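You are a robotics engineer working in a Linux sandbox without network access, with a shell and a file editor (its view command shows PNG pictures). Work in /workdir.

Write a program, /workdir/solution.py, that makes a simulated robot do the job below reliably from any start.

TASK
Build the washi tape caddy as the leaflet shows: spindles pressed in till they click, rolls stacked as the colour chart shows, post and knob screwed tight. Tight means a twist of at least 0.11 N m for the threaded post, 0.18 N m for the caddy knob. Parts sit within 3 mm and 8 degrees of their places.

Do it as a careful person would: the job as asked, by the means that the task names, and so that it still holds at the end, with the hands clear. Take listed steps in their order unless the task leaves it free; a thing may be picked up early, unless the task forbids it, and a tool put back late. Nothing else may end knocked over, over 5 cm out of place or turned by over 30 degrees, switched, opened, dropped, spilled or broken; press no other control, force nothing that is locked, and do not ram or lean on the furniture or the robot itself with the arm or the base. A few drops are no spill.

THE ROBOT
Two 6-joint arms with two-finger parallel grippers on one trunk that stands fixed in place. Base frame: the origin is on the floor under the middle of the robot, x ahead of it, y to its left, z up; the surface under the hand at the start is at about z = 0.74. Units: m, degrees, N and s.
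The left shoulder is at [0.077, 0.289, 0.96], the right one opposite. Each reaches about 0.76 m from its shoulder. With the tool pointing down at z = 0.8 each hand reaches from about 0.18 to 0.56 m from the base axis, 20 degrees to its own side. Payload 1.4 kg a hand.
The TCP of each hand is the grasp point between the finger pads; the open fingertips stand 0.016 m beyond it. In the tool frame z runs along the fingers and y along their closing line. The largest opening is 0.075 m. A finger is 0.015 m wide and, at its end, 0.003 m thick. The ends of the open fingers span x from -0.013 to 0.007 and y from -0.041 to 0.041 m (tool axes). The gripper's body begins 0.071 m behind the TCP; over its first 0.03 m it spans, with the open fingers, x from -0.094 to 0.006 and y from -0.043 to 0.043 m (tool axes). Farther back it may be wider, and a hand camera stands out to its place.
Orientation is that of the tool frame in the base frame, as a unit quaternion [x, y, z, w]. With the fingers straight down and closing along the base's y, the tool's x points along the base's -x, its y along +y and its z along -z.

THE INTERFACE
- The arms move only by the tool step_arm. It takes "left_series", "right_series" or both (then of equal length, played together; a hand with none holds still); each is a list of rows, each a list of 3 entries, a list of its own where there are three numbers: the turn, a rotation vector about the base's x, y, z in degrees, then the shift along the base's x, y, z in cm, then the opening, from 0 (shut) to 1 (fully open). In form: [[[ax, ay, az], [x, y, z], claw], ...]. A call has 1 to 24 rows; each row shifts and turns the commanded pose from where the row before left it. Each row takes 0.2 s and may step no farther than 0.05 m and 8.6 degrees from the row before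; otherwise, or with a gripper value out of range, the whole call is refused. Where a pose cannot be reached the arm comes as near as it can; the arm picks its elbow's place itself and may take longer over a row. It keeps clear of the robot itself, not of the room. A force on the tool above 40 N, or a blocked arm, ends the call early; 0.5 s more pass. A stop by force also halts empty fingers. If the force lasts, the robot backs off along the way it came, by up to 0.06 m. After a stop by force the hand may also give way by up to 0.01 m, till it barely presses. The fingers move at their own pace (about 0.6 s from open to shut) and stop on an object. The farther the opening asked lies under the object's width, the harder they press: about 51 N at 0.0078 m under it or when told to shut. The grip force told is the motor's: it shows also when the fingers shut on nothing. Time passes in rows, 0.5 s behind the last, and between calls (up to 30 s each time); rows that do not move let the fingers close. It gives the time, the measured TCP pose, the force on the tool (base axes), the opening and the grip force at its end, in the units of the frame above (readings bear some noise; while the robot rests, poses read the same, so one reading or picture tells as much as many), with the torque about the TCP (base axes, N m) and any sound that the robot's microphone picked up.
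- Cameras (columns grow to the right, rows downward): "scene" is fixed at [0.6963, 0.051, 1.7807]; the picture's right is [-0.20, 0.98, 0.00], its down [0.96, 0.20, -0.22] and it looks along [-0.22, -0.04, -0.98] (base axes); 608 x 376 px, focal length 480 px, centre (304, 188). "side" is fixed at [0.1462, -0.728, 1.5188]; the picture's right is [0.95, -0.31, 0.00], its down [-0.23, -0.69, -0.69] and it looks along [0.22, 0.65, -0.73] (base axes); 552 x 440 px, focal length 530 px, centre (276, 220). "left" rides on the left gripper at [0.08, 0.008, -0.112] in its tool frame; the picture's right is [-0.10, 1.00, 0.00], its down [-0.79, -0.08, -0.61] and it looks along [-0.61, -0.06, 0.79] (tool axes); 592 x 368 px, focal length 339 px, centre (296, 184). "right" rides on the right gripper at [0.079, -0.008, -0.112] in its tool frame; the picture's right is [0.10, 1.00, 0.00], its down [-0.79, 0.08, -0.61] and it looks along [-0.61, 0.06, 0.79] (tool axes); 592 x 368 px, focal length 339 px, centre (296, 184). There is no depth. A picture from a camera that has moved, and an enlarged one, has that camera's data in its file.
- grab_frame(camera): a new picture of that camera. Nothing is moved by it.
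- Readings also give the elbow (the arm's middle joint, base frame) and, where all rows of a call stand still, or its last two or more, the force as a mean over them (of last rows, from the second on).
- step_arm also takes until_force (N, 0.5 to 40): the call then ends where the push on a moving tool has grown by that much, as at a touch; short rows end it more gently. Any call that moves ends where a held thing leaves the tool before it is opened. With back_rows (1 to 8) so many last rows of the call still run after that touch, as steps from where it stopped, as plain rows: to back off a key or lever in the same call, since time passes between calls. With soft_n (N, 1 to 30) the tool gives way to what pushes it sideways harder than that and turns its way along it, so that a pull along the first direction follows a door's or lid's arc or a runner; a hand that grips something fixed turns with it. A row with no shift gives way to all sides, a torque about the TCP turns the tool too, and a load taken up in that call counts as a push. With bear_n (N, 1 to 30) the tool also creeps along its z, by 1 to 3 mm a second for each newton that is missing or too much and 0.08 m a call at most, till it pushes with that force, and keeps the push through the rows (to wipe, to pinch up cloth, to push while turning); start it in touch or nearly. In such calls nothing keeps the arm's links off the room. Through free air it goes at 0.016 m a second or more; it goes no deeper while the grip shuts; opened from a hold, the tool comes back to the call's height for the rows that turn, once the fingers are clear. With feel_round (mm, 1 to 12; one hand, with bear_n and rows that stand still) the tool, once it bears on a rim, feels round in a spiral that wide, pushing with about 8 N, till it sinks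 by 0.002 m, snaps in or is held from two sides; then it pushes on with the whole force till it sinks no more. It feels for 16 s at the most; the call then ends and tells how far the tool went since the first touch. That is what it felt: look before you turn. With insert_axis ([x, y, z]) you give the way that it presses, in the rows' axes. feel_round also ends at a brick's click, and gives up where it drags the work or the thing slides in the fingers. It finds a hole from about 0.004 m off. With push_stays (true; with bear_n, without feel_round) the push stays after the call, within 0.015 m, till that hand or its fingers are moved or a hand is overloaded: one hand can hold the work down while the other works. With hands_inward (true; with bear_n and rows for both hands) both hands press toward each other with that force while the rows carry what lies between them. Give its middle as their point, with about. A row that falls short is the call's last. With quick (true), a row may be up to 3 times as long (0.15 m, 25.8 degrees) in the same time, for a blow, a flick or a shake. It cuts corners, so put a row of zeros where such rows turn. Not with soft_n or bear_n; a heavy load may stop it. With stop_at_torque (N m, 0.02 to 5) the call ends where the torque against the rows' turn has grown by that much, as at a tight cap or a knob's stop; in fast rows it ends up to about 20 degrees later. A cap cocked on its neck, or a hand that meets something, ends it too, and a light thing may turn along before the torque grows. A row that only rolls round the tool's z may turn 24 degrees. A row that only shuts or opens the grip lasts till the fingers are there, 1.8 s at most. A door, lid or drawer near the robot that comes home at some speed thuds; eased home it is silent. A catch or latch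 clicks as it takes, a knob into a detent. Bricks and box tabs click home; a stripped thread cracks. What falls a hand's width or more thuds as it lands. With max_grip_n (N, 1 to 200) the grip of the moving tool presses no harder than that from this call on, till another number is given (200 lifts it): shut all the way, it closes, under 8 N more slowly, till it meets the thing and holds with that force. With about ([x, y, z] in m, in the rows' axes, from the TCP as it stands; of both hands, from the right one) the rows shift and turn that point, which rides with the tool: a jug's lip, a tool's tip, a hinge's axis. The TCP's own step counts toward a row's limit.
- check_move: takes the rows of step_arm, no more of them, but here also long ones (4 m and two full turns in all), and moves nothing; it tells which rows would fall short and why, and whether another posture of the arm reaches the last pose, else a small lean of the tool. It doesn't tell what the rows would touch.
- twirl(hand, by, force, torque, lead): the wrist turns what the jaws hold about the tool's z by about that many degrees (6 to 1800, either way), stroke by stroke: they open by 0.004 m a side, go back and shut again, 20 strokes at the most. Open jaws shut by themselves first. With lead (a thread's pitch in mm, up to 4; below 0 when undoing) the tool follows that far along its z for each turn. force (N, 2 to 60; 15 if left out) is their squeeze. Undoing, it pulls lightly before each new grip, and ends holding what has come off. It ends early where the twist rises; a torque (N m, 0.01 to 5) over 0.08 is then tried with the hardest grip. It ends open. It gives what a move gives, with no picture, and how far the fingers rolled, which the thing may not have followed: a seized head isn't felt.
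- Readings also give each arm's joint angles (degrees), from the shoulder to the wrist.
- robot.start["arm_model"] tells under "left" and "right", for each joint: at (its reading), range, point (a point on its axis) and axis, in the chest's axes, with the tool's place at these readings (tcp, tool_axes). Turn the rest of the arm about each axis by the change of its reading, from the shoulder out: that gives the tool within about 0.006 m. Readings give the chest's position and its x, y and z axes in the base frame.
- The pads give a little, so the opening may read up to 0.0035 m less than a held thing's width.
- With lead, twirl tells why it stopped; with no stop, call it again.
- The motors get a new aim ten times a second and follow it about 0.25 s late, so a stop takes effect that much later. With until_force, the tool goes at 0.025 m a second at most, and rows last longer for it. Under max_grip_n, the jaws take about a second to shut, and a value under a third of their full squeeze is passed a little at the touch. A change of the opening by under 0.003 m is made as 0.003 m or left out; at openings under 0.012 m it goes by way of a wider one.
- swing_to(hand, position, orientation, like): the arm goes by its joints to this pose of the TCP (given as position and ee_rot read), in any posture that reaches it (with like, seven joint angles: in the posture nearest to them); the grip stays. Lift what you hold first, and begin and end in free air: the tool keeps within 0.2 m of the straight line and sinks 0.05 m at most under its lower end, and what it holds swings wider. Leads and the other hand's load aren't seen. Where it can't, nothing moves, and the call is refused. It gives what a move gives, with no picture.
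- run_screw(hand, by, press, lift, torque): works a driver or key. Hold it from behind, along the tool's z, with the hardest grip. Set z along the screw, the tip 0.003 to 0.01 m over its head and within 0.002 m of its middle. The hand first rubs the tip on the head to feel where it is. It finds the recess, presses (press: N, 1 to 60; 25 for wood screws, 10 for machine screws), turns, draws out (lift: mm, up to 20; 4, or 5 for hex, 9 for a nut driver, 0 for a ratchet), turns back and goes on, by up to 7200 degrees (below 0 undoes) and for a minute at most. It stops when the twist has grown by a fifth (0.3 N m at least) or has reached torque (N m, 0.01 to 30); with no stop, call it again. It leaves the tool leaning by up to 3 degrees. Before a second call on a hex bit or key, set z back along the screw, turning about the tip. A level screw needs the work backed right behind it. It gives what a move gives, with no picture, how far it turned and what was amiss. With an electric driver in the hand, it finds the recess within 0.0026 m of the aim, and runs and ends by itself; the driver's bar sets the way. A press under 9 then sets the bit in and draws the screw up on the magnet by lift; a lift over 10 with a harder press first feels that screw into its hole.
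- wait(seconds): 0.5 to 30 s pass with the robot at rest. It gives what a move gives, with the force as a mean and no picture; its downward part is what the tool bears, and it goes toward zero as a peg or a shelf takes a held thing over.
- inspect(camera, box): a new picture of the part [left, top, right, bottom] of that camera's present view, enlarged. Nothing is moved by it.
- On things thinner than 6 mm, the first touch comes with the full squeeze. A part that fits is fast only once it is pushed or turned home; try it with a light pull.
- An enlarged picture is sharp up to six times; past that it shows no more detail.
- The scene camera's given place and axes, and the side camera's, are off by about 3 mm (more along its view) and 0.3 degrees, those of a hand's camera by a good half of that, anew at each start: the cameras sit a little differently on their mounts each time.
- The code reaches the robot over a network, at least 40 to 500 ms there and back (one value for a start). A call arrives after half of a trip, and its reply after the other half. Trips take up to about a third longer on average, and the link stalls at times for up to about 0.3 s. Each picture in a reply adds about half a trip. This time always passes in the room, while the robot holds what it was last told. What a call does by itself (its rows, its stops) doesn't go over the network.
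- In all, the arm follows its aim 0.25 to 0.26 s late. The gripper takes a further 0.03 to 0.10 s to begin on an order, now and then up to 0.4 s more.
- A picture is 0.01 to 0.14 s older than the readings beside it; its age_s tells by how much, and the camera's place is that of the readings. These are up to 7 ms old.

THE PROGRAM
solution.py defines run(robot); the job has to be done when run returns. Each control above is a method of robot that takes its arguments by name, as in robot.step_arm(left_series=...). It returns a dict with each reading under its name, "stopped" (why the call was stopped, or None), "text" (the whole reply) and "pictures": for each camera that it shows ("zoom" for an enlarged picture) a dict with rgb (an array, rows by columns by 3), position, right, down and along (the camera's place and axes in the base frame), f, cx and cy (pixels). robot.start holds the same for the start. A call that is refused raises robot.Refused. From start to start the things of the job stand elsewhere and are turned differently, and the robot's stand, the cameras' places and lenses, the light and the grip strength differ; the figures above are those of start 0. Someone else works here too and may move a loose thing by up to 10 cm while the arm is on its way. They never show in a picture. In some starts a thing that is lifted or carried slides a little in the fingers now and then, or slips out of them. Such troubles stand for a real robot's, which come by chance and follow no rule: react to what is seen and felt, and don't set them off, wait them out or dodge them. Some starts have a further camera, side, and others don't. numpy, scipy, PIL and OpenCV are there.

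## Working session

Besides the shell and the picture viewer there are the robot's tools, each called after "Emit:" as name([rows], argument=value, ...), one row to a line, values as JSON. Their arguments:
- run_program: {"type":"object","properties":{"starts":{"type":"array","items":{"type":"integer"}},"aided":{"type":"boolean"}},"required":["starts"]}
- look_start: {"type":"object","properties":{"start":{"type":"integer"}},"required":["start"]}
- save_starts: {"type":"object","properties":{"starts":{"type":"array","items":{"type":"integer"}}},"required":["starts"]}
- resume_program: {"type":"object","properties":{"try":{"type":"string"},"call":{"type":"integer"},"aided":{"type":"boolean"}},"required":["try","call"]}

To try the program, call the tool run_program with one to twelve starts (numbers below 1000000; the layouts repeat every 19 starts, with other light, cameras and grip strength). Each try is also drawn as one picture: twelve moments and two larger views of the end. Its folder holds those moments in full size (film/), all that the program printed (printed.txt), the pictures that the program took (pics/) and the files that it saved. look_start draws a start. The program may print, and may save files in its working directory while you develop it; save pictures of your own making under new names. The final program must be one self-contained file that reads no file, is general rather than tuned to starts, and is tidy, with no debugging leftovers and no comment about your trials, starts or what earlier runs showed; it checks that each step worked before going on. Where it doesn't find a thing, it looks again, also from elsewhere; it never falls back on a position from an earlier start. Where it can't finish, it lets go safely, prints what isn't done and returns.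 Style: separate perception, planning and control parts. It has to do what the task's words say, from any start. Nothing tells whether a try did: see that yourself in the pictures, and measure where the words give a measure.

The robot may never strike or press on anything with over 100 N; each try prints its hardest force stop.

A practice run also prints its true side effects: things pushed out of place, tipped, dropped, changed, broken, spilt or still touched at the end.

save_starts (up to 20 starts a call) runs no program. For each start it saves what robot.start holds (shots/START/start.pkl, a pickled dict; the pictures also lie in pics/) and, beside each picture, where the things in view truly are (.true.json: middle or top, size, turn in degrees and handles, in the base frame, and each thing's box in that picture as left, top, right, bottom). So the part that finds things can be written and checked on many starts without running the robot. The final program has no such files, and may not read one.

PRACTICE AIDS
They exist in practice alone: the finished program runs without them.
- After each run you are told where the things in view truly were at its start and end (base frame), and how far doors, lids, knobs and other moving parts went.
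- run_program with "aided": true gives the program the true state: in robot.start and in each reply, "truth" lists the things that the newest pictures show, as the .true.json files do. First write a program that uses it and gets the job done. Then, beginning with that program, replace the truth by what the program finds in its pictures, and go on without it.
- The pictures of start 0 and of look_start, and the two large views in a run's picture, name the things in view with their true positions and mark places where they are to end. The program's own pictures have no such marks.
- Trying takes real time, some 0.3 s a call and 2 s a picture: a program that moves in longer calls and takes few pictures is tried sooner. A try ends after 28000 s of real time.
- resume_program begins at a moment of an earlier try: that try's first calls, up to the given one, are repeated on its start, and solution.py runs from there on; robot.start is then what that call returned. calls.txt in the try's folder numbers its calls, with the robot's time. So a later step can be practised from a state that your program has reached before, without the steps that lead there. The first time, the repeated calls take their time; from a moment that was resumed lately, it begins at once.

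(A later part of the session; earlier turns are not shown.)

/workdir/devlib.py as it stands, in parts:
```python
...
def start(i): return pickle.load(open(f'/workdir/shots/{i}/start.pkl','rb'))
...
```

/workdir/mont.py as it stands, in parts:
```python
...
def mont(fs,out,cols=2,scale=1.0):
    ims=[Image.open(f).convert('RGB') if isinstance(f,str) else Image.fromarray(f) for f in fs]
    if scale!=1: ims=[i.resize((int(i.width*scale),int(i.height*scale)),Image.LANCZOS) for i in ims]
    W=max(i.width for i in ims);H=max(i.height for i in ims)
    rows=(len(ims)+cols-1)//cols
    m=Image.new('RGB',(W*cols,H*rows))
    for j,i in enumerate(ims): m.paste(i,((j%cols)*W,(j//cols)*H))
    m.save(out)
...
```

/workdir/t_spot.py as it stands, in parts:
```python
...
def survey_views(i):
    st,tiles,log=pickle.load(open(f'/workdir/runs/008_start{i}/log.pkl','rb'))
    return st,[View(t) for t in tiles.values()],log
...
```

```bash
cd /workdir && cat src/40_survey.py src/45_calibrate.py src/50_plan.py
```

```text
class Scene:
    """What is known to stand on the table."""

    def __init__(self):
        self.parts = []

    def all(self, shape):
        return [part for part in self.parts if part.shape is shape]

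    def the(self, shape):
        return self.all(shape)[0]

    def near(self, place, radius, but=()):
        return [part for part in self.parts
                if part not in but and length(part.middle - place) < radius + part.shape.extent]

    def floors(self):
        return [part for part in self.parts if part.shape in (MAT, RACK, BASE)]

    def ground(self, points):
        """The height of the surface that a thing would rest on at these points."""
        flat = np.array(points, float).reshape(-1, 3)
        heights = np.full(len(flat), TABLE_HEIGHT)
        for floor in self.floors():
            flat[:, 2] = floor.pose[2, 3] - 2.5 * MM
            heights = np.where(floor.gap(flat) < 0, np.maximum(heights, floor.pose[2, 3]), heights)
        return heights.reshape(np.shape(points)[:-1])

    def settled(self, part):
        """The part as it comes to rest at its place: flat, or tipped over the mat's edge."""
        skin = apply(part.pose, part.shape.skin(3 * MM)) - part.middle

        def height(rotation):
            points = skin @ rotation.T
            return float((self.ground(points + part.middle) - points[:, 2]).max())

        best, lowest = np.eye(3), height(np.eye(3))
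        under = self.ground(skin[skin[:, 2] < skin[:, 2].min() + 4 * MM] + part.middle)
        if np.ptp(under) > 0 and self.all(MAT):
            for axis in np.r_[self.the(MAT).pose[:3, :2].T, -self.the(MAT).pose[:3, :2].T]:
                for tilt in np.arange(2, 29, 2) * DEG:
                    level = height(turn(axis * tilt))
                    if level < lowest - 0.2 * MM:
                        best, lowest = turn(axis * tilt), level
        centre = np.r_[part.middle[:2], lowest]
        return part.at(frame(centre, best) @ frame(-part.middle) @ part.pose)

    def crowded(self, part):
        """Whether the part would be inside a known one."""
        skin = apply(part.pose, part.shape.skin(6 * MM) * 0.75 + part.shape.middle * 0.25)
        return any(other.gap(skin).min() < -1.5 * MM for other in self.near(part.middle, part.shape.extent)
                   if other.shape not in (MAT, CHART, RACK))


def rest_guesses(scene, part, eye):
    """Where along its line of sight a spotted part may rest, and how it would lie there."""
    if isinstance(part.shape, Slab) or part.shape is BASE:
        return [part]
    if part.shape is SPINDLE and part.axis[2] > 0.9:
        holes = [apply(rack.pose, hole) for rack in scene.all(RACK) for hole in RACK_HOLES]
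        return [part.at(frame(hole)) for hole in holes if length(hole - part.pose[:3, 3]) < 8 * MM]
    if part.shape is PLATE:
        return [part]
    guesses = []
    for level in sorted({TABLE_HEIGHT, *(floor.pose[2, 3] for floor in scene.floors())}):
        sight = (part.middle - eye) / (part.middle[2] - eye[2])
        moved = part.at(shifted(part.pose, sight * (level - TopView.LEVEL)))
        for nudge in np.array([(0, 0, 0), (3, 3, 0), (-3, -3, 0), (3, -3, 0), (-3, 3, 0)]) * MM:
            if abs(scene.ground(moved.middle + nudge) - level) < MM:
                rested = scene.settled(moved.at(shifted(moved.pose, nudge)))
                back = part.middle + sight * (rested.middle[2] - part.middle[2]) - rested.middle
                guess = rested.at(shifted(rested.pose, back))
                if all(angle_between(guess.axis, other.axis) > 5 * DEG
                       or abs(guess.middle[2] - other.middle[2]) > 2.5 * MM for other in guesses):
                    guesses.append(guess)
    return guesses


def rest_doubt(part, shift):
    """How far off a resting part may be, if its place is known to within shift (MM)."""
    slope = angle_between(part.axis, Z)
    tipped = min(slope, abs(slope - np.pi / 2), np.pi - slope) > 1.5 * DEG
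    tilt, rise = (5, 2) if tipped else (0.3, 0.3)
    return spread([tilt, tilt, 5], [shift, shift, rise])


def refit(scene, part, views, doubt, reach, blockers=()):
    """The part moved onto its edges in the views, and the fit that did it."""
    others = [other for other in scene.near(part.middle, 0.12, [part]) if other.shape not in (MAT, CHART)]
    fit = fit_edges([part], views, part.middle, doubt, reach, [*others, *blockers])
    return part.at(fit.motion @ part.pose), fit


def tint(scene, part, points, views, blockers=()):
    """The colour at some points of a part, in logarithms, against the mat's in the same light."""
    ring = part.middle + np.concatenate([(part.shape.extent * share + 12 * MM) * around(np.arange(36) * 10 * DEG)
                                         for share in (1.0, 1.25, 1.5)])
    ring[:, 2] = scene.ground(ring)
    ring = ring[(ring[:, 2] < TopView.LEVEL + MM) & (scene.the(CHART).gap(ring) > 2 * MM)]
    for blocker in (*scene.near(part.middle, 0.2, [part, scene.the(MAT)]), *blockers):
        points, ring = (spots[~blocker.hides(spots, views[0].eye)] for spots in (points, ring))
    tints = []
    for view in views:
        own, ground = points[view.shows(points)], ring[view.shows(ring)]
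        if len(own) > 2 and len(ground) > 5:
            light = np.log(view.colours(ground) + 20) - (ground[:, 2:] < TABLE_HEIGHT + MM) * TABLE_TINT
            tints.extend(np.log(view.colours(own) + 20) - np.median(light, axis=0))
    return np.median(tints, axis=0) if tints else None


TABLE_TINT = np.array([0.02, -0.06, -0.18])
TINTS = {"black": (-0.92, -0.87, -0.78), "brown": (-0.21, -0.44, -0.65), "grey": (-0.11, -0.05, 0.0),
         "white": (0.26, 0.28, 0.30), "red": (0.09, -0.68, -0.66), "orange": (0.22, -0.20, -0.77),
         "yellow": (0.24, 0.18, -0.69), "pink": (0.23, -0.05, 0.12), "purple": (-0.24, -0.52, 0.12),
         "blue": (-0.74, -0.41, 0.12), "teal": (-0.84, 0.03, 0.08), "green": (-0.58, -0.01, -0.49)}


def name_colours(tints, names):
    """Gives each tint a different one of the names; None where none is near enough."""
    misses = np.linalg.norm(np.array(tints)[:, None] - np.array([TINTS[name] for name in names]), axis=2)
    named = [None] * len(tints)
    for row, column in zip(*linear_sum_assignment(np.minimum(misses, 0.8) ** 2)):
        if misses[row, column] < 0.55:
            named[row] = names[column]
    return named


def read_chart(scene, views, blockers=()):
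    """The colours of each stack from the bottom up, or None if the chart can't be read."""
    chart = scene.the(CHART)
    ends = np.array([(x, y, 0) for x in (-4, -2, 0, 2, 4) for y in (-27.2, -26.2, 26.2, 27.2)]) * MM
    cells = [X * x + Y * y for y in CHART_COLUMNS.values() for x in CHART_ROWS]
    for pose in (chart.pose, chart.pose @ frame(rotation=turn(Z * np.pi))):
        tints = [tint(scene, chart, apply(pose, centre + ends), views, blockers) for centre in cells]
        if all(cell is not None for cell in tints):
            names = name_colours(tints, list(TINTS))
            if None not in names:
                return {stack: names[4 * k:4 * k + 4] for k, stack in enumerate(CHART_COLUMNS)}
    return None


def leaflet_behind(mat):
    """The leaflet leans back from a line just behind the mat."""
    back = mat.pose[:3, 0] * np.sign(mat.pose[0, 0])
    rotation = turn(Z * bearing(back)) @ turn(Y * -61 * DEG)
    foot = np.r_[(mat.pose[:3, 3] + back * (MAT.size[0] / 2 + 0.03))[:2], TABLE_HEIGHT]
    return Part(LEAFLET, frame(foot + rotation[:, 0] * LEAFLET.size[0] / 2, rotation))


class Search:
    """Looks through views from one eye for the parts that the scene still lacks."""

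    WORKSPACE = ((0.15, -0.58), (0.82, 0.58))
    # Shape, how many there are, the least merit, and the ways that it lies: (tilt, turns, sweep, rise, patch).
    USUAL = [(MAT, 1, 0.45, [(0, 120, 180, -MAT_HEIGHT, 1.2)]),
             (CHART, 1, 0.55, [(0, 120, 360, 0, 1.2)]),
             (BASE, 1, 0.5, [(0, 12, 120, 0, 0.3)]),
             (RACK, 1, 0.58, [(0, 45, 180, 0, 1.2)]),
             (PLATE, 1, 0.5, [(0, 20, 120, 8 * MM, 0.3)]),
             (ROLL, 12, 0.55, [(0, 1, 360, 0, 0.2)]),
             (SPINDLE, 3, 0.42, [(90, 45, 360, 0, 0.25), (0, 1, 360, 2 * MM, 0.05)]),
             (POST, 1, 0.58, [(0, 1, 360, 0, 0.05)]),
             (KNOB, 1, 0.4, [(0, 1, 360, 0, 0.2)])]
    FALLEN = [(PLATE, 1, 0.5, [(0, 20, 120, 0, 0.3), (0, 20, 120, -MAT_HEIGHT, 0.3)]),
              (ROLL, 12, 0.5, [(90, 18, 180, 0, 0.2)]),
              (POST, 1, 0.5, [(90, 45, 360, 0, 0.25)]),
              (KNOB, 1, 0.42, [(90, 24, 360, 0, 0.2), (180, 1, 360, 0, 0.2)])]

    def __init__(self, scene, views, blockers=(), region=WORKSPACE):
        self.scene, self.views, self.region = scene, views, region
        self.blockers = [ROBOT_BENCH, *blockers]
        self.nearness = float(np.clip(views[0].eye[2] - TABLE_HEIGHT, 0.3, 1.0))
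        self.tops = {}

    def top(self, shape):
        coarse = isinstance(shape, Slab)
        if coarse not in self.tops:
            self.tops[coarse] = TopView(self.views, self.region, *((3 * MM, 0.42) if coarse else (1.5 * MM, 0.11)))
            self.tops[coarse].erase([part for part in self.scene.parts if not (coarse and part.shape is MAT)])
        self.tops[coarse].blank(self.blockers + [leaflet_behind(mat) for mat in self.scene.all(MAT)])
        return self.tops[coarse]

    def run(self, wanted):
        for shape, count, least, ways in wanted:
            lacking = count - len(self.scene.all(shape))
            if lacking > 0 and (shape is MAT or self.scene.all(MAT)):
                found = [pair for way in ways for pair in self.spot(shape, way, lacking)]
                self.take(shape, [part for merit, part in sorted(found, key=lambda pair: -pair[0]) if merit > least], lacking)
                if DEBUG: print('   ', shape.name, ' '.join(f'{m:.2f}' for m, _ in sorted(found, key=lambda pair: -pair[0])[max(lacking-3,0):lacking+2]), end=';')

    def take(self, shape, candidates, lacking):
        taken = []
        for part in candidates:
            if len(taken) < lacking and not self.scene.crowded(part):
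                taken.append(part)
                self.scene.parts.append(part)
        if shape is ROLL and taken:
            self.name_rolls(taken)
        for top in self.tops.values():
            top.erase([part for part in taken if part.shape is not MAT])

    def name_rolls(self, rolls):
        tints = {roll: tint(self.scene, roll, roll.face, self.views, self.blockers) for roll in rolls}
        tints = {roll: value for roll, value in tints.items() if value is not None}
        free = [name for name in TINTS if all(roll.colour != name for roll in self.scene.all(ROLL))]
        for roll, name in zip(tints, name_colours(list(tints.values()), free) if tints else ()):
            roll.colour = name
        self.scene.parts = [part for part in self.scene.parts if part.shape is not ROLL or part.colour]

    def spot(self, shape, way, lacking):
        """The places where a shape is seen to lie in one way, as (merit, part)."""
        top, tried, found = self.top(shape), [], []
        likeness = top.paleness(self.scene.the(MAT)) if shape in (SPINDLE, KNOB) else None
        parts = [Part(shape, pose) for pose in resting_poses(shape, *way[:4])]
        for score, part in top.matches(parts, way[4] * self.nearness, likeness):
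            if len(tried) == 3 + lacking + 2 * (shape is SPINDLE) * lacking:
                break
            if all(length(part.middle - other.middle) > 15 * MM or part.axis @ other.axis < 0.7 for other in tried):
                guesses = [guess for guess in rest_guesses(self.scene, part, top.eye) if not self.scene.crowded(guess)]
                fits = [refit(self.scene, guess, self.views, rest_doubt(guess, 3), 2 * top.cell, self.blockers)
                        for guess in guesses]
                if fits:
                    tried.append(part)
                    part, fit = max(fits, key=lambda pair: pair[1].support)
                    found.append(((fit.support + score) / 2, part))
        return found


DEBUG = False
def locate_camera(parts, view, blockers, wide):
    """Where a camera truly is, from known parts in its picture: (pose, fit).

    With wide, the view's own pose may be off by ten degrees.
    """
    pivot = view.eye + view.pose[:3, 2] * 0.14
    starts = rough_motions(parts, view, blockers, pivot) if wide else [None]
    fits = [fit_edges(parts, [view], pivot, spread(4, 12), 8 * MM, blockers, start) for start in starts]
    fit = max(fits, key=lambda fit: fit.support)
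    return inverse(fit.motion) @ view.pose, fit


def rough_motions(parts, view, blockers, pivot):
    """The likeliest few turns of the parts about the eye that lay their edges on the picture's."""
    spots = np.stack(np.meshgrid(*(np.arange(1, side, 2.0) for side in view.size)), -1)
    field = np.pad(edge_field(view.tones(spots, 2.2), 0.05), 1)
    rows = visible_edges(parts, view.eye)
    rows = thinned(rows[view.shows(rows[:, :3], -40)], 500)
    if len(rows) < 20:
        return [None]
    _, normals = picture_normals(view, rows)
    weights = ((normals[:, 1] - 1j * normals[:, 0]) ** 2).astype(np.complex64)
    for blocker in blockers:
        far = view.eye + 0.4 * np.dstack([(spots - view.centre) / view.focal, np.ones(spots.shape[:2])]) @ view.pose[:3, :3].T
        field[1:-1, 1:-1][blocker.hides(far.reshape(-1, 3), view.eye).reshape(spots.shape[:2])] = 0
    pans = np.arange(-11, 11.1, 0.8) * DEG
    turns = Rotation.from_rotvec([(a, b, 0) for a in pans for b in pans]).as_matrix().astype(np.float32)
    found = []
    for roll, depth in itertools.product(np.arange(-9, 10, 2) * DEG, (-0.015, 0, 0.015)):
        local = (view.local(rows[:, :3]) @ turn(Z * roll).T + Z * depth).astype(np.float32)
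        moved = turns @ local.T
        pixels = (view.focal * moved[:, :2] / moved[:, 2:] + view.centre[:, None]) / 2 + 1
        column, row = (np.clip(pixels[:, k], 0, field.shape[1 - k] - 1).astype(int) for k in (0, 1))
        scores = (field[row, column] @ weights).real
        best = turns[scores.argmax()].astype(float)
        found.append((scores.max(), view.pose @ frame(best @ Z * depth, best @ turn(Z * roll)) @ inverse(view.pose)))
    found.sort(key=lambda pair: -pair[0])
    return [difference(motion @ frame(pivot), frame(pivot)) for _, motion in found[:3]]


class Calibration:
    """How one arm truly stands when its motors give a reading, learnt from its camera.

    The unknowns are an offset of each joint, the place of the arm on its stand and that of
    the camera on the hand.
    """

    PRIOR = np.r_[[4 * DEG] * 6, [0.8 * DEG] * 3, [8 * MM] * 3, [0.25 * DEG] * 3, [2.5 * MM] * 3]

    def __init__(self, linkage, camera):
        self.linkage, self.nominal_camera = linkage, camera
        self.sightings, self.covariance = [], np.diag(self.PRIOR ** 2)
        self.adopt(np.zeros(18))

    def adopt(self, values):
        self.values, self.offsets = values, values[:6]
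        self.stand = twist(values[6:12], self.linkage.origin)
        self.camera = self.nominal_camera @ twist(values[12:], np.zeros(3))

    def true(self, read):
        return self.stand @ self.linkage.tool(self.linkage.joints(read) + self.offsets)

    def joints(self, true):
        """The joint readings at which the tool is truly at these poses."""
        return self.linkage.joints(inverse(self.stand) @ true) - self.offsets

    def slack(self, joints):
        return np.minimum(self.linkage.slack(joints), self.linkage.slack(joints + self.offsets))

    def doubt(self, read):
        """How uncertain the camera's turn is at a reading, in radians."""
        values, slopes = self.values, []
        now = self.true(read) @ self.camera
        for step in np.eye(18) * 1e-4:
            self.adopt(values + step)
            slopes.append(difference(self.true(read) @ self.camera, now)[:3] / 1e-4)
        self.adopt(values)
        return float(np.sqrt(np.trace(np.transpose(slopes) @ self.covariance @ slopes)))

    def learn(self, read, camera, fit):
        """Takes in where the camera truly was at a reading."""
        covariance = fit.covariance + spread(0.12, 0.5)
        pivot = inverse(camera) @ frame(apply(inverse(fit.motion), fit.pivot))
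        self.sightings.append((read, pivot, camera @ pivot, np.linalg.cholesky(np.linalg.inv(covariance)).T))
        result = least_squares(self.misses, self.values / self.PRIOR, loss="soft_l1", f_scale=2.0)
        self.adopt(result.x * self.PRIOR)
        self.covariance = np.linalg.inv(result.jac.T @ result.jac) * np.outer(self.PRIOR, self.PRIOR)

    def misses(self, scaled):
        self.adopt(scaled * self.PRIOR)
        cameras = self.true(np.array([read for read, *_ in self.sightings])) @ self.camera
        return np.concatenate([scaled] + [weight @ difference(seen, camera @ pivot) for camera, (_, pivot, seen, weight)
                                          in zip(cameras, self.sightings)])


# ======================================================================================
# PLANNING
# ======================================================================================

class Grasps:
    """The ways to hold a shape, as poses of the tool in the shape's frame.

    Each may be turned about the shape's axis by any of the turns, which changes nothing
    for the shape.
    """

    def __init__(self, width, squeeze, points, pads, leans, turns):
        """points: (x, z, cost) on the shape; pads: (x, z, cost) on the fingers that meet there; in MM."""
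        self.width, self.squeeze = width * MM, squeeze
        poses, costs = [], []
        for (x, z, point_cost), (pad_x, pad_z, pad_cost), lean in itertools.product(points, pads, leans):
            poses.append(frame(np.array([x, 0, z]) * MM, tool_turn(0, lean * DEG)) @ frame(np.array([-pad_x, 0, -pad_z]) * MM))
            costs.append(point_cost + pad_cost + abs(lean) / 100)
        self.poses, self.costs = np.array(poses), np.array(costs)
        self.turns = np.array([frame(rotation=turn(Z * angle)) for angle in np.arange(turns) * 2 * np.pi / turns])


GRASPS = {
    ROLL: Grasps(40, 15, [(0, 9, 0), (0, 11, 0.6)], [(-1, 9, 0), (-1, 10.5, 0.1), (-1, 12, 0.2)], range(-30, 56, 5), 36),
    SPINDLE: Grasps(23, 45, [(0, 44, 0), (0, 54, 0.3), (0, 33, 0.3), (0, 22, 0.8)], [(-1, 8, 0), (-1, 10.5, 0.3)],
                    [*range(-75, -44, 10), *range(0, 76, 5)], 36),
    POST: Grasps(20, 45, [(0, 50, 0), (0, 36, 0.4)], [(-1, 4, 0), (-1, 11, 0.5)], [*range(-75, -44, 10), *range(0, 76, 5)], 36),
    KNOB: Grasps(32, 45, [(0, 23.5, 0)], [(-1, 3, 0), (-1, 8, 0.2)], [*range(-125, -24, 10), *range(0, 61, 5), *range(65, 126, 10)], 36),
    PLATE: Grasps(32, 30, [(32, 4.5, 0), (-32, 4.5, 0), (43, 4.5, 0.4), (-43, 4.5, 0.4)], [(-1, 10, 0), (-1, 13.5, 0.5)], range(-30, 56, 5), 3),
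}


def room(balls, obstacles):
    """The least gap between the things about and each set of balls (x, y, z, radius).

    The surfaces that parts rest on count as a little farther: fingertips have to go near them.
    """
    flat = balls.reshape(-1, 4)
    gaps = np.minimum(flat[:, 2] - flat[:, 3] - TABLE_HEIGHT + 2 * MM, 0.04)
    for part in obstacles:
        near = np.flatnonzero(((flat[:, :3] - part.middle) ** 2).sum(1) < (part.shape.extent + 0.04 + flat[:, 3]) ** 2)
        if len(near):
            allowance = 2 * MM * (part.shape in (MAT, CHART, BASE)) - 6 * MM * (part.shape in (BENCH, LEAFLET))
            gaps[near] = np.minimum(gaps[near], part.gap(flat[near, :3]) - flat[near, 3] + allowance)
    return gaps.reshape(balls.shape[:-1]).min(-1)


def placed(poses, balls):
    """Balls in the tool's frame, at each of the tool's poses."""
    points = balls[:, :3] @ np.swapaxes(poses[..., :3, :3], -1, -2) + poses[..., None, :3, 3]
    return np.concatenate([points, np.broadcast_to(balls[:, 3:], points.shape[:-1] + (1,))], -1)


def raised(poses, height):
    poses = poses.copy()
    poses[..., 2, 3] += height
    return poses


class Stances:
    """All poses from which one arm can hold a part where it is, and what each costs."""

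    LEAST_SLACK, LEAST_ROOM = 2.5 * DEG, 3 * MM

    def __init__(self, calibration, part, obstacles, lift, margin, wanted=None):
        """The hand comes down by lift, its fingers open by margin on each side of the part."""
        grasps = GRASPS[part.shape]
        turned = grasps.poses
        if part.shape is PLATE:
            turned = np.array([pose if pose[0, 3] > 0 else frame(rotation=turn(Z * np.pi)) @ pose for pose in turned])
        self.poses = part.pose @ grasps.turns[None] @ turned[:, None]
        slack = np.min([calibration.slack(calibration.joints(raised(self.poses, height)))
                        for height in (0, lift / 2, lift)], axis=0)
        usable = (slack > self.LEAST_SLACK) & (abs(self.poses[..., 2, 1]) < 0.45) & (self.poses[..., 2, 2] < -0.2)
        if wanted is not None:
            usable &= wanted[:, None]
        self.room = np.full(usable.shape, -1.0)
        balls = Gripper.balls(grasps.width + 2 * margin)
        obstacles = [other for other in obstacles if length(other.middle - part.middle) < 0.27 + other.shape.extent]
        self.room[usable] = room(placed(self.poses[usable], balls[abs(balls[:, 1]) < grasps.width / 2]), [part]) + 5 * MM
        for height in np.arange(0, lift, 16 * MM):
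            self.room[usable] = np.minimum(self.room[usable], room(placed(raised(self.poses[usable], height), balls), obstacles))
            usable &= self.room > -4 * MM
        cramped = 1.5 * np.exp(-(self.room - self.LEAST_ROOM) / (2.5 * MM))
        askew = (self.poses[..., 2, 1] / 0.3) ** 2
        self.costs = np.where(usable, np.minimum(cramped, 50) + 3 * np.exp(-slack / (6 * DEG)) + askew, np.inf)

    @property
    def best(self):
        """For each grasp, the cost of its best turn."""
        return self.costs.min(1)

    def pose(self, grasp):
        return self.poses[grasp, self.costs[grasp].argmin()]
```

```bash
cd /workdir && cat devlib.py x_collect.py t_spot.py t_cal.py t_plan.py t_fing.py mont.py build.sh
```

```text
import glob,json,pickle,time,os
os.environ['OMP_NUM_THREADS']='1'; os.environ['OPENBLAS_NUM_THREADS']='1'
for _f in sorted(glob.glob('/workdir/src/[0-9]*.py')): exec(compile(open(_f).read(),_f,'exec'))
from PIL import Image
from mont import mont
np.set_printoptions(precision=4,suppress=True,linewidth=170)
def loadpic(path):
    p=json.load(open(path.replace('.png','.json'))); p['rgb']=np.array(Image.open(path).convert('RGB')); return p
def start(i): return pickle.load(open(f'/workdir/shots/{i}/start.pkl','rb'))
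def truth(i):
    d={}
    for f in glob.glob(f'/workdir/shots/{i%19}/pics/*.true.json'):
        for t in json.load(open(f))['things']: d[(t['name'],tuple(t['centre']))]=t
    return list(d.values())
def draw(view,parts,blockers=(),im=None,col=(0,255,255)):
    im=view.rgb.copy() if im is None else im
    if not parts: return im
    rows=visible_edges(parts,view.eye,blockers); rows=rows[view.shows(rows[:,:3])]
    for u in view.project(rows[:,:3]): im[int(u[1]),int(u[0])]=col
    return im
def read_pose(r,h): return frame(r[h+'_position'],Rotation.from_quat(r[h+'_ee_rot']).as_matrix())
def stitched(tiles):
    T=list(tiles.values()); c=np.array([[t['cx'],t['cy']] for t in T]); top=c.max(0); off=np.round(top-c).astype(int)
    H,W=T[0]['rgb'].shape[:2]; im=np.zeros((off[:,1].max()+H,off[:,0].max()+W,3),np.uint8)
    for t,(u,v) in zip(T,off): im[v:v+t['rgb'].shape[0],u:u+t['rgb'].shape[1]]=t['rgb']
    return View(dict(T[0],rgb=im,cx=top[0],cy=top[1]))
def collected(i):
    st,tiles,log=pickle.load(open(f'/workdir/runs/008_start{i}/log.pkl','rb')); return st,stitched(tiles),log
SH={s.name:s for s in (MAT,CHART,BASE,RACK,PLATE,ROLL,POST,SPINDLE,KNOB)}
def cut(V,parts,c=None,r=.055,n=220,blockers=()):
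    c=parts[0].middle if c is None else c
    v=max(V,key=lambda v:np.minimum(v.project(c),v.size-v.project(c)).min()); s=n/2/(r*v.focal/v.local(c)[2]); u=v.project(c)
    M=np.array([[s,0,n/2-s*u[0]+(s-1)/2],[0,s,n/2-s*u[1]+(s-1)/2]]); im=cv2.warpAffine(v.rgb,M,(n,n),flags=cv2.INTER_CUBIC)
    w=View(dict(rgb=im,f=v.focal*s,cx=n/2-s*(u[0]-v.centre[0]),cy=n/2-s*(u[1]-v.centre[1])),v.pose)
    return draw(w,parts,blockers,col=(255,0,0))
import pickle
def read_pose(r,h): return frame(r[h+'_position'],Rotation.from_quat(r[h+'_ee_rot']).as_matrix())
class A:
    def __init__(s,robot,h):
        s.robot,s.h,s.r,s.claw=robot,h,robot.start,1.0
        s.L=Linkage([.06,.3 if h=='left' else -.3,.96])
    def go(s,goal,floor=.93):
        p=read_pose(s.r,s.h); a,b=s.L.joints(p),s.L.joints(goal)
        t=np.linspace(0,1,200)[:,None]; P=s.L.tool(a+t*(b-a)); z=P[:,2,3]
        low=min(floor,z[0],z[-1]); P[:,2,3]=np.maximum(z,low)
        rows=[]; last=p
        for k,q in enumerate(P):
            d=difference(q,last)
            if k==199 or length(d[:3])>6*DEG or length(d[3:])>.035:
                rows.append([list(d[:3]/DEG),list(d[3:]*100),s.claw]); last=q
        rows+=[[[0,0,0],[0,0,0],s.claw]]*2
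        for i in range(0,len(rows),24):
            s.r=s.robot.step_arm(**{s.h+'_series':rows[i:i+24]})
            if s.r['stopped']: print('STOP',s.h,s.r['stopped'],s.r[s.h+'_position'],s.r[s.h+'_joint angles']); break
def run(robot):
    T={t['name']:t for t in robot.start['truth']}
    base=np.array(T['threaded post']['centre'])+[-.07,.135,0]; base[2]=.76
    arms={h:A(robot,h) for h in HANDS}; park={h:frame([.15,.55*g,1.0],tool_turn(70*g*DEG,0)) for h,g in zip(HANDS,(1,-1))}
    for h in HANDS: arms[h].go(park[h])
    v=View(robot.start['pictures']['scene'])
    pts=np.array([(x,y,.75) for x in np.linspace(.15,.8,8) for y in np.linspace(-.52,.52,10)])
    uv=np.clip(v.project(pts),0,v.size); k=int(np.clip(np.ceil(v.local(base)[2]/v.focal/.9e-3),1,6))
    size=v.size/k; lo,hi=uv.min(0),uv.max(0); n=np.minimum(np.ceil((hi-lo)/size),k).astype(int)
    o=np.clip(np.round(((lo+hi)/2-n*size/2)*k)/k,0,v.size-n*size); tiles={}
    for i in range(n[0]):
        for j in range(n[1]):
            c=o+size*[i,j]; tiles[i,j]=robot.inspect(camera='scene',box=[*c,*np.minimum(c+size,v.size)])['pictures']['zoom']
    print('tiles',k,n)
    rng=np.random.default_rng(1); log=[]
    for h,g in zip(HANDS,(1,-1)):
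        a=arms[h]; C=[]
        while len(C)<300:
            R=tool_turn(rng.uniform(-150,150)*DEG,rng.uniform(-35,50)*DEG); p=np.array([rng.uniform(.25,base[0]+.04),g*rng.uniform(-.15,.42),rng.uniform(.91,.97)])
            P=frame(p,R); q=a.L.joints(P)
            if a.L.slack(q)<10*DEG: continue
            eye=apply(P,[.08,0,-.112]); d=R@[-.4,0,.92]
            if d[2]>-.3 or eye[0]>base[0]+.1: continue
            hit=eye+d*(.75-eye[2])/d[2]-base
            if -.2<hit[0]<.1 and abs(hit[1])<.3: C.append((P,q))
        Q=np.array([q for P,q in C])/[1,.7,.7,.7,.8,1.4]; pick=[int(np.argmin(np.linalg.norm(Q-Q.mean(0),axis=1)))]
        while len(pick)<11: pick.append(int(np.argmax(np.linalg.norm(Q[:,None]-Q[pick],axis=2).min(1))))
        for m,i in enumerate(pick):
            a.claw=[1,1,1,1,1,1,.7,.45,.2,1,1][m]
            a.go(C[i][0]); log.append((h,a.r,robot.grab_frame(camera=h)['pictures'][h]))
        a.go(park[h])
    pickle.dump((robot.start,tiles,log),open('log.pkl','wb'))
from devlib import *
import devlib
def survey_views(i):
    st,tiles,log=pickle.load(open(f'/workdir/runs/008_start{i}/log.pkl','rb'))
    return st,[View(t) for t in tiles.values()],log
def load_map(i):
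    sc=Scene(); sc.parts=[Part(SH[n],p,c) for n,p,c in pickle.load(open('tmp/maps.pkl','rb'))[i]]; return sc
if __name__=='__main__':
  out={}; devlib.DEBUG=True
  for i in range(10):
    st,V,log=survey_views(i); t=time.time(); sc=Scene(); print(i,end='')
    S=Search(sc,V); S.run(Search.USUAL); ch=read_chart(sc,V)
    T=[t for t in st['truth']+truth(i) if 'roll' in t['name']]; bad=[]
    for p in sc.all(ROLL):
        q=min(T,key=lambda t:length(t['centre']-p.middle))
        if not q['name'].startswith(p.colour) or abs(q['centre'][2]-p.middle[2])>.0021 or abs(angle_between(p.axis,Z)/DEG-q['tilt'])>6: bad.append((p.colour,q['name'],q['centre'][2],q['tilt'],p.middle,round(angle_between(p.axis,Z)/DEG)))
    print(f'\n   {time.time()-t:.0f}s',len(sc.parts),ch=={'back':['black','brown','grey','white'],'left':['red','orange','yellow','pink'],'right':['purple','blue','teal','green']} or ch,bad)
    out[i]=[(p.shape.name,p.pose,p.colour) for p in sc.parts]
  pickle.dump(out,open('tmp/maps.pkl','wb'))
from t_spot import *
import sys
def calibrate(i,n=7,verbose=True):
    st,V,log=survey_views(i); sc=load_map(i); out={}
    for h,g in zip(HANDS,(1,-1)):
        nom=inverse(read_pose(st,h))@View(st['pictures'][h]).pose
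        C=Calibration(Linkage([.06,.3*g,.96]),nom); line=f'{i}{h[0]} '; errs=[]; views=[]; t=time.time()
        for k,(hh,r,pic) in enumerate([x for x in log if x[0]==h]):
            read=View(pic).pose@inverse(nom); tool=C.true(read); v=View(pic,tool@C.camera); d=C.doubt(read)
            cam,f=locate_camera(sc.parts,v,[Gripper(tool,r[h+'_grip_width']),ROBOT_BENCH],d>1.0*DEG)
            e=difference(cam@inverse(C.camera),tool)
            line+=f'{"w" if d>DEG else ""}{f.support:.2f} '
            if k>=n: errs.append(e)
            elif f.support>.45: C.learn(read,cam,f)
            views.append((read,pic,r[h+'_grip_width'],cam,f))
        if verbose: print(line,f'{time.time()-t:.0f}s test deg',np.linalg.norm(np.array(errs)[:,:3],axis=1).__truediv__(DEG).round(2),'mm',(np.linalg.norm(np.array(errs)[:,3:],axis=1)/MM).round(1),'mount',(C.values[15:]/MM).round(1),'off',(C.offsets/DEG).round(0))
        out[h]=(C.values,nom,views)
    return out
if __name__=='__main__':
    R={i:calibrate(i) for i in range(10)}
    for i in R:
        for h in HANDS: R[i][h]=(R[i][h][0],R[i][h][1],[(a,None,c,d,(f.motion,f.pivot,f.covariance,f.support,f.seen)) for a,b,c,d,f in R[i][h][2]])
    pickle.dump(R,open('tmp/cal.pkl','wb'))
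from t_spot import *
def cals(): return {h:Calibration(Linkage([.06,.3*g,.96]),np.eye(4)) for h,g in zip(HANDS,(1,-1))}
ST={'back':['black','brown','grey','white'],'left':['red','orange','yellow','pink'],'right':['purple','blue','teal','green']}
if __name__=='__main__':
  C=cals()
  for i in range(10):
    sc=load_map(i); B=sc.the(BASE).pose; B=frame(B[:3,3]); t=time.time()
    if not sc.all(POST): sc.parts.append(Part(POST,shifted(B,[.07,-.135,-.0175])))
    sock={k:B@frame(heading(a)*.045) for k,a in SOCKETS.items()}
    steps=[(sc.the(POST),B,.025)]+[(p,sock[k],.03) for p,k in zip(sc.all(SPINDLE),SOCKETS)]
    steps+=[(p,shifted(sock[k],Z*.015*n),.085-.015*n) for k in ST for n,c in enumerate(ST[k]) for p in sc.all(ROLL) if p.colour==c]
    steps+=[(sc.the(PLATE),shifted(B,Z*.066),.03),(sc.the(KNOB),shifted(B,Z*.074),.025)]
    line=f'{i} {B[:2,3].round(2)} '
    for p,goal,lift in steps:
        obs=[q for q in sc.parts if q is not p]+[ROBOT_BENCH,leaflet_behind(sc.the(MAT))]; res=[]; info=''
        for h in HANDS:
            a=Stances(C[h],p,obs,.05,5*MM); b=Stances(C[h],p.at(goal),obs,lift,3*MM); c=a.best+b.best+GRASPS[p.shape].costs; g=c.argmin()
            res.append((c[g],h,np.degrees(np.arccos(-b.pose(g)[2,2])))); info+=f'{h[0]}{min(a.best.min(),99):.0f}>{min(b.best.min(),99):.0f}'
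        c,h,l=min(res); line+=f'{p.name[:3]}:'+(f'{h[0]}{c:.1f}@{l:.0f} ' if c<8 else f'[{info}] '); p.pose=goal
    print(line,f'{time.time()-t:.0f}s')
from t_spot import *
R=pickle.load(open('tmp/cal.pkl','rb'))
# parametrised finger outline: vertices (x,t,z) ; inner edge on t=0
def rows_of(g,w,P):
    tipo,k1,k2,tipi,inn=[np.array([p[0],g*(w/2/MM+p[1]),p[2]])*MM for p in (P[0:3],P[3:6],P[6:9],(P[0],0,P[2]),(P[9],0,P[10]))]
    tr=np.array([P[11],g*w/2/MM,P[12]])*MM
    sh=lambda a,b,s,e:(a+(b-a)*s,a+(b-a)*e)
    return [line_rows(*sh(tipo,k1,.1,.9),Y*g,1.5*MM,1),line_rows(*sh(k1,k2,.1,.85),Y*g,2.5*MM,1),line_rows(*sh(tr,inn,.05,1),-Y*g,3*MM,1),line_rows(*sh(tipo,tipi,.15,.85),Z,.3*MM,1)]
data=[]
for i in range(10):
    st,V,log=survey_views(i)
    for h in HANDS:
        for k,(hh,r,pic) in enumerate([x for x in log if x[0]==h]):
            if k in(0,2,4,6,7,8): data.append((2*i+(h=='right'),View(pic,R[i][h][1]),r[h+'_grip_width']))
noms=np.array([R[i][h][1] for i in range(10) for h in HANDS])
for s in (0,1): print(noms[s::2].mean(0),noms[s::2].std(0)[:3,3])
nom=[frame(noms[s::2,:3,3].mean(0),Rotation.from_matrix(noms[s::2,:3,:3]).mean().as_matrix()) for s in(0,1)]
P=np.array([3,2,15, 5,6,-8, 7,22,-48, -45,-25,-3,15.]); M=np.zeros((20,6))
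def camera(a,m): return nom[a%2]@twist(m*np.r_[[DEG]*3,[MM]*3],np.zeros(3))
for reach in (5,3,1.5,1.2):
    obs=[]
    for a,v,w in data:
        v.pose=camera(a,M[a]); segs=[r for g in(-1,1) for r in rows_of(g,w,P)]; rows=np.concatenate(segs); n=[len(s) for s in segs]
        E=EdgeSearch(v,rows,reach*MM); pts,miss,mer=E.match(np.eye(4),.6)
        obs.append((a,v,w,n,E.pixels+E.normals*(miss*E.scale)[:,None],E.normals,mer))
    def f(x):
        e=[]; Pp=x[:13]; Mm=x[13:].reshape(20,6)
        for a,v,w,n,px,nr,mer in obs:
            v.pose=camera(a,Mm[a]); pts=[]
            for s,c in zip([r for g in(-1,1) for r in rows_of(g,w,Pp)],n): pts.append(s[0,:3]+(s[-1,:3]-s[0,:3])*np.linspace(0,1,c)[:,None] if len(s)==c else (s[0,:3]-(s[1,:3]-s[0,:3])/2)+(s[1,:3]-s[0,:3])*len(s)*((np.arange(c)+.5)/c)[:,None])
            e.append(((v.project(np.concatenate(pts))-px)*nr).sum(1)*np.sqrt(mer)/.5)
        return np.concatenate(e+[(Mm/[.17,.17,.17,1.7,1.7,2.5]).ravel()*3,(Pp-P)/5])
    from scipy.sparse import lil_matrix
    S=lil_matrix((sum(sum(o[3]) for o in obs)+133,133)); k=0
    for o in obs: n=sum(o[3]); S[k:k+n,:13]=1; S[k:k+n,13+6*o[0]:19+6*o[0]]=1; k+=n
    for j in range(120): S[k+j,13+j]=1
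    for j in range(13): S[k+120+j,j]=1
    r=least_squares(f,np.r_[P,M.ravel()],jac_sparsity=S,loss='soft_l1',max_nfev=12,diff_step=None,x_scale='jac'); P=r.x[:13]; M=r.x[13:].reshape(20,6)
    print(reach,P.round(2),np.median(abs(r.fun))*.5)
print(np.c_[M[:,3:],np.array([R[i][h][0][15:]/MM for i in range(10) for h in HANDS])].round(1))
print(M.std(0)); pickle.dump((P,M,nom),open('tmp/fing.pkl','wb'))
import sys
from PIL import Image
def mont(fs,out,cols=2,scale=1.0):
    ims=[Image.open(f).convert('RGB') if isinstance(f,str) else Image.fromarray(f) for f in fs]
    if scale!=1: ims=[i.resize((int(i.width*scale),int(i.height*scale)),Image.LANCZOS) for i in ims]
    W=max(i.width for i in ims);H=max(i.height for i in ims)
    rows=(len(ims)+cols-1)//cols
    m=Image.new('RGB',(W*cols,H*rows))
    for j,i in enumerate(ims): m.paste(i,((j%cols)*W,(j//cols)*H))
    m.save(out)
if __name__=='__main__':
    mont(sys.argv[4:],sys.argv[1],int(sys.argv[2]),float(sys.argv[3]))
#!/bin/bash
cd /workdir; cat src/[0-9]*.py "$@" > solution.py
```

View /workdir/start0/pics/000_scene.png

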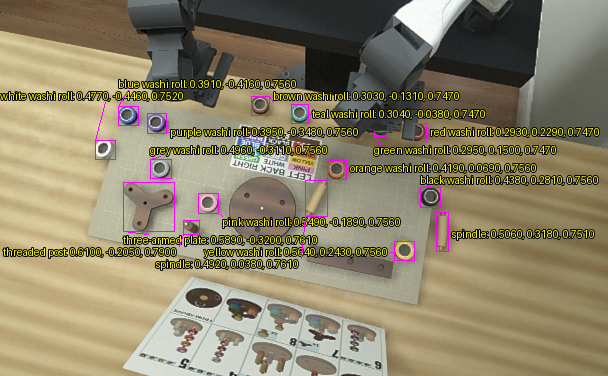

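```bash
cd /workdir && ls runs/008_start0/pics | head -20; head -5 runs/008_start0/calls.txt | cut -c1-300; df -h /workdir | tail -1; python3 -c "
from devlib import *
for i in (0,3,7,12):
    s=start(i); print(s['chest position'],s['chest axes'],s['arm_model']['left']['joints'][0] if 'joints' in s['arm_model']['left'] else s['arm_model']['left'])
    print([ (k,np.round(s['pictures'][k]['position'],2),round(s['pictures'][k]['f']),s['pictures'][k]['rgb'].shape) for k in s['pictures']])
print(s['arm_model']['right'])
st,tiles,log=pickle.load(open('runs/008_start0/log.pkl','rb')); print(log[0][1]['text']); print(log[0][1].keys())
"
```

```text
000_left.json
000_left.png
000_right.json
000_right.png
000_scene.json
000_scene.png
000_side.json
000_side.png
004_zoom.json
004_zoom.png
005_zoom.json
005_zoom.png
006_zoom.json
006_zoom.png
007_zoom.json
007_zoom.png
008_zoom.json
008_zoom.png
009_zoom.json
009_zoom.png
1 4.0 s step_arm
2 7.4 s step_arm
3 7.5 s inspect
4 7.5 s inspect
5 7.6 s inspect
/dev/vda        252G  2.1G   80G   3% /
[0.0001, 0.0, 0.96] [[1.0, 0.0, 0.0], [0.0, 1.0, 0.0], [0.0, 0.0, 1.0]] {'at': [32.16, 17.67, 0.0, 86.51, 75.26, 90.11, 32.01], 'range': [[-148.0, 173.0], [-88.0, 118.0], [0.0, 0.0], [2.0, 175.0], [-88.0, 88.0], [2.0, 178.0], [-118.0, 118.0]], 'point': [[0.06, 0.3, -0.0409], [0.0769, 0.2893, 0.0], [0.0769, 0.2893, 0.0], [0.1447, 0.2467, 0.2516], [0.3583, 0.1124, 0.2497], [0.3923, 0.091, 0.1761], [0.3592, 0.1119, 0.1404]], 'axis': [[0.0, 0.0, -1.0], [0.5323, 0.8465, 0.0], [0.0, 0.0, 0.0], [0.5323, 0.8465, 0.0], [0.5323, 0.8465, 0.0], [0.8465, -0.5323, 0.01], [-0.0095, 0.0037, 0.9999]], 'slides': [False, False, False, False, False, False, False], 'tcp': [0.3165, 0.1115, 0.009], 'tool_axes': [[-1.0, 0.0026, -0.0095], [0.0026, 1.0, -0.0037], [0.0095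, -0.0037, -0.9999]]}
[('scene', array([0.7 , 0.05, 1.78]), 480, (376, 608, 3)), ('right', array([ 0.25, -0.22,  1.08]), 339, (368, 592, 3)), ('left', array([0.24, 0.12, 1.08]), 339, (368, 592, 3)), ('side', array([ 0.15, -0.73,  1.52]), 530, (440, 552, 3))]
[0.0, -0.0001, 0.9601] [[1.0, 0.0, 0.0], [0.0, 1.0, 0.0], [0.0, 0.0, 1.0]] {'at': [-28.09, 4.7, 0.0, 102.52, 72.55, 90.55, -27.89], 'range': [[-148.0, 173.0], [-88.0, 118.0], [0.0, 0.0], [2.0, 175.0], [-88.0, 88.0], [2.0, 178.0], [-118.0, 118.0]], 'point': [[0.06, 0.3, -0.0409], [0.0777, 0.3094, 0.0], [0.0777, 0.3094, 0.0], [0.0967, 0.3196, 0.2631], [0.3189, 0.4382, 0.2479], [0.354, 0.4569, 0.1741], [0.3191, 0.4387, 0.1386]], 'axis': [[0.0, 0.0, -1.0], [-0.4709, 0.8822, 0.0], [0.0, 0.0, 0.0], [-0.4709, 0.8822, 0.0], [-0.4709, 0.8822, 0.0], [0.8822, 0.4709, 0.004], [0.0009, -0.0103, 0.9999]], 'slides': [False, False, False, False, False, False, False], 'tcp': [0.275, 0.4399, 0.0076], 'tool_axes': [[-1.0, -0.0036, 0.0009], [-0.0036, 0.9999, 0.0103], [-0.0009, 0.0103, -0.9999]]}
[('scene', array([0.05, 0.29, 2.14]), 516, (376, 608, 3)), ('right', array([ 0.2 , -0.19,  1.13]), 339, (368, 592, 3)), ('left', array([0.2 , 0.45, 1.08]), 339, (368, 592, 3)), ('side', array([0.83, 0.62, 1.48]), 574, (440, 552, 3))]
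[-0.0001, 0.0002, 0.9601] [[1.0, 0.0004, 0.0], [-0.0004, 1.0, 0.0], [0.0, 0.0, 1.0]] {'at': [15.98, 13.06, 0.0, 92.42, 74.46, 89.78, 15.83], 'range': [[-148.0, 173.0], [-88.0, 118.0], [0.0, 0.0], [2.0, 175.0], [-88.0, 88.0], [2.0, 178.0], [-118.0, 118.0]], 'point': [[0.06, 0.3, -0.0409], [0.0792, 0.2945, 0.0], [0.0792, 0.2945, 0.0], [0.1366, 0.278, 0.2572], [0.3789, 0.2086, 0.2496], [0.417, 0.1977, 0.1757], [0.379, 0.2085, 0.1403]], 'axis': [[0.0, 0.0, -1.0], [0.2753, 0.9613, 0.0], [0.0, 0.0, 0.0], [0.2753, 0.9613, 0.0], [0.2753, 0.9613, 0.0], [0.9613, -0.2753, 0.0012], [-0.0001, 0.004, 1.0]], 'slides': [False, False, False, False, False, False, False], 'tcp': [0.335, 0.2081, 0.0093], 'tool_axes': [[-1.0, 0.0027, -0.0001], [0.0027, 1.0, -0.004], [0.0001, -0.004, -1.0]]}
[('scene', array([0.24, 0.18, 1.82]), 497, (376, 608, 3)), ('right', array([ 0.2 , -0.44,  1.11]), 339, (368, 592, 3)), ('left', array([0.26, 0.22, 1.08]), 339, (368, 592, 3)), ('side', array([ 0.79, -0.7 ,  1.95]), 604, (440, 552, 3))]
[0.0, -0.0001, 0.96] [[1.0, 0.0004, 0.0], [-0.0004, 1.0, 0.0], [0.0, 0.0, 1.0]] {'at': [32.18, 17.66, 0.0, 86.53, 75.34, 90.05, 32.01], 'range': [[-148.0, 173.0], [-88.0, 118.0], [0.0, 0.0], [2.0, 175.0], [-88.0, 88.0], [2.0, 178.0], [-118.0, 118.0]], 'point': [[0.06, 0.3, -0.0409], [0.0769, 0.2893, 0.0], [0.0769, 0.2893, 0.0], [0.1447, 0.2467, 0.2516], [0.3582, 0.1123, 0.2497], [0.3921, 0.091, 0.176], [0.3589, 0.1119, 0.1404]], 'axis': [[0.0, 0.0, -1.0], [0.5326, 0.8464, 0.0], [0.0, 0.0, 0.0], [0.5326, 0.8464, 0.0], [0.5326, 0.8464, 0.0], [0.8463, -0.5326, 0.0082], [-0.0074, 0.0036, 1.0]], 'slides': [False, False, False, False, False, False, False], 'tcp': [0.3159, 0.1116, 0.0091], 'tool_axes': [[-1.0, 0.0029, -0.0074], [0.003, 1.0, -0.0036], [0.0074, -0.0036, -1.0]]}
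[('scene', array([ 0.74, -0.07,  1.77]), 406, (376, 608, 3)), ('right', array([ 0.22, -0.16,  1.08]), 339, (368, 592, 3)), ('left', array([0.24, 0.12, 1.08]), 339, (368, 592, 3)), ('side', array([ 0.22, -0.81,  1.43]), 449, (440, 552, 3))]
{'at': [28.26, 10.9, 0.0, 95.1, 73.99, 89.83, 28.11], 'range': [[-148.0, 173.0], [-88.0, 118.0], [0.0, 0.0], [2.0, 175.0], [-88.0, 88.0], [2.0, 178.0], [-118.0, 118.0]], 'point': [[0.06, -0.3, -0.0409], [0.0776, -0.2905, 0.0], [0.0776, -0.2905, 0.0], [0.1216, -0.2669, 0.2592], [0.3436, -0.1476, 0.2494], [0.3784, -0.1289, 0.1754], [0.3436, -0.1475, 0.1401]], 'axis': [[0.0, 0.0, 1.0], [-0.4734, 0.8808, 0.0], [0.0, 0.0, 0.0], [-0.4734, 0.8808, 0.0], [-0.4734, 0.8808, 0.0], [-0.8808, -0.4734, -0.0002], [-0.0012, 0.0026, -1.0]], 'slides': [False, False, False, False, False, False, False], 'tcp': [0.2994, -0.1472, 0.0091], 'tool_axes': [[-1.0, -0.0025, 0.0012], [-0.0025, 1.0, 0.0026], [-0.0012, 0.0026, -1.0]]}
time: 14.0
left_position: [0.3927, 0.1091, 0.9343]
left_ee_rot: [0.44, 0.887, -0.064, 0.128]
left_wrist_force: [-3.4, 1.4, -1.5]
left_mean force: [-1.99, 0.86, 0.44]
left_torque: [-0.05, -0.01, 0.03]
left_grip_width: 0.075
left_grasp_force: 0.0
left_joint angles: [29.6, 19.9, 0.0, 90.9, 54.1, 83.7, -22.4]
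left_elbow: [0.155, 0.2461, 1.2082]
right_position: [0.1484, -0.5486, 0.997]
right_ee_rot: [0.575, 0.818, -0.001, 0.0]
right_wrist_force: [-1.0, 1.5, -1.5]
right_mean force: [-0.58, 1.7, -0.79]
right_torque: [0.0, 0.03, -0.02]
right_grip_width: 0.075
right_grasp_force: 0.0
right_joint angles: [-70.3, 7.9, 0.0, 92.3, 79.9, 90.1, -0.1]
right_elbow: [0.0789, -0.3531, 1.221]
left joints allow a turn about the tool's z of: [90.0, -150.0]
chest position: [0.0001, 0.0, 0.96]
chest axes: [[1.0, 0.0, 0.0], [0.0, 1.0, 0.0], [0.0, 0.0, 1.0]]
dict_keys(['stopped', 'text', 'time', 'left_position', 'left_ee_rot', 'left_wrist_force', 'left_mean force', 'left_torque', 'left_grip_width', 'left_grasp_force', 'left_joint angles', 'left_elbow', 'right_position', 'right_ee_rot', 'right_wrist_force', 'right_mean force', 'right_torque', 'right_grip_width', 'right_grasp_force', 'right_joint angles', 'right_elbow', "left joints allow a turn about the tool's z of", 'chest position', 'chest axes', 'truth', 'pictures'])
```

```bash
cd /workdir && python3 -c "
from t_spot import *
st,V,log=survey_views(0)
mont([x[2]['rgb'] for x in log[:2]+log[6:8]],'tmp/m.png',2)
"
```

```text
(no output)
```

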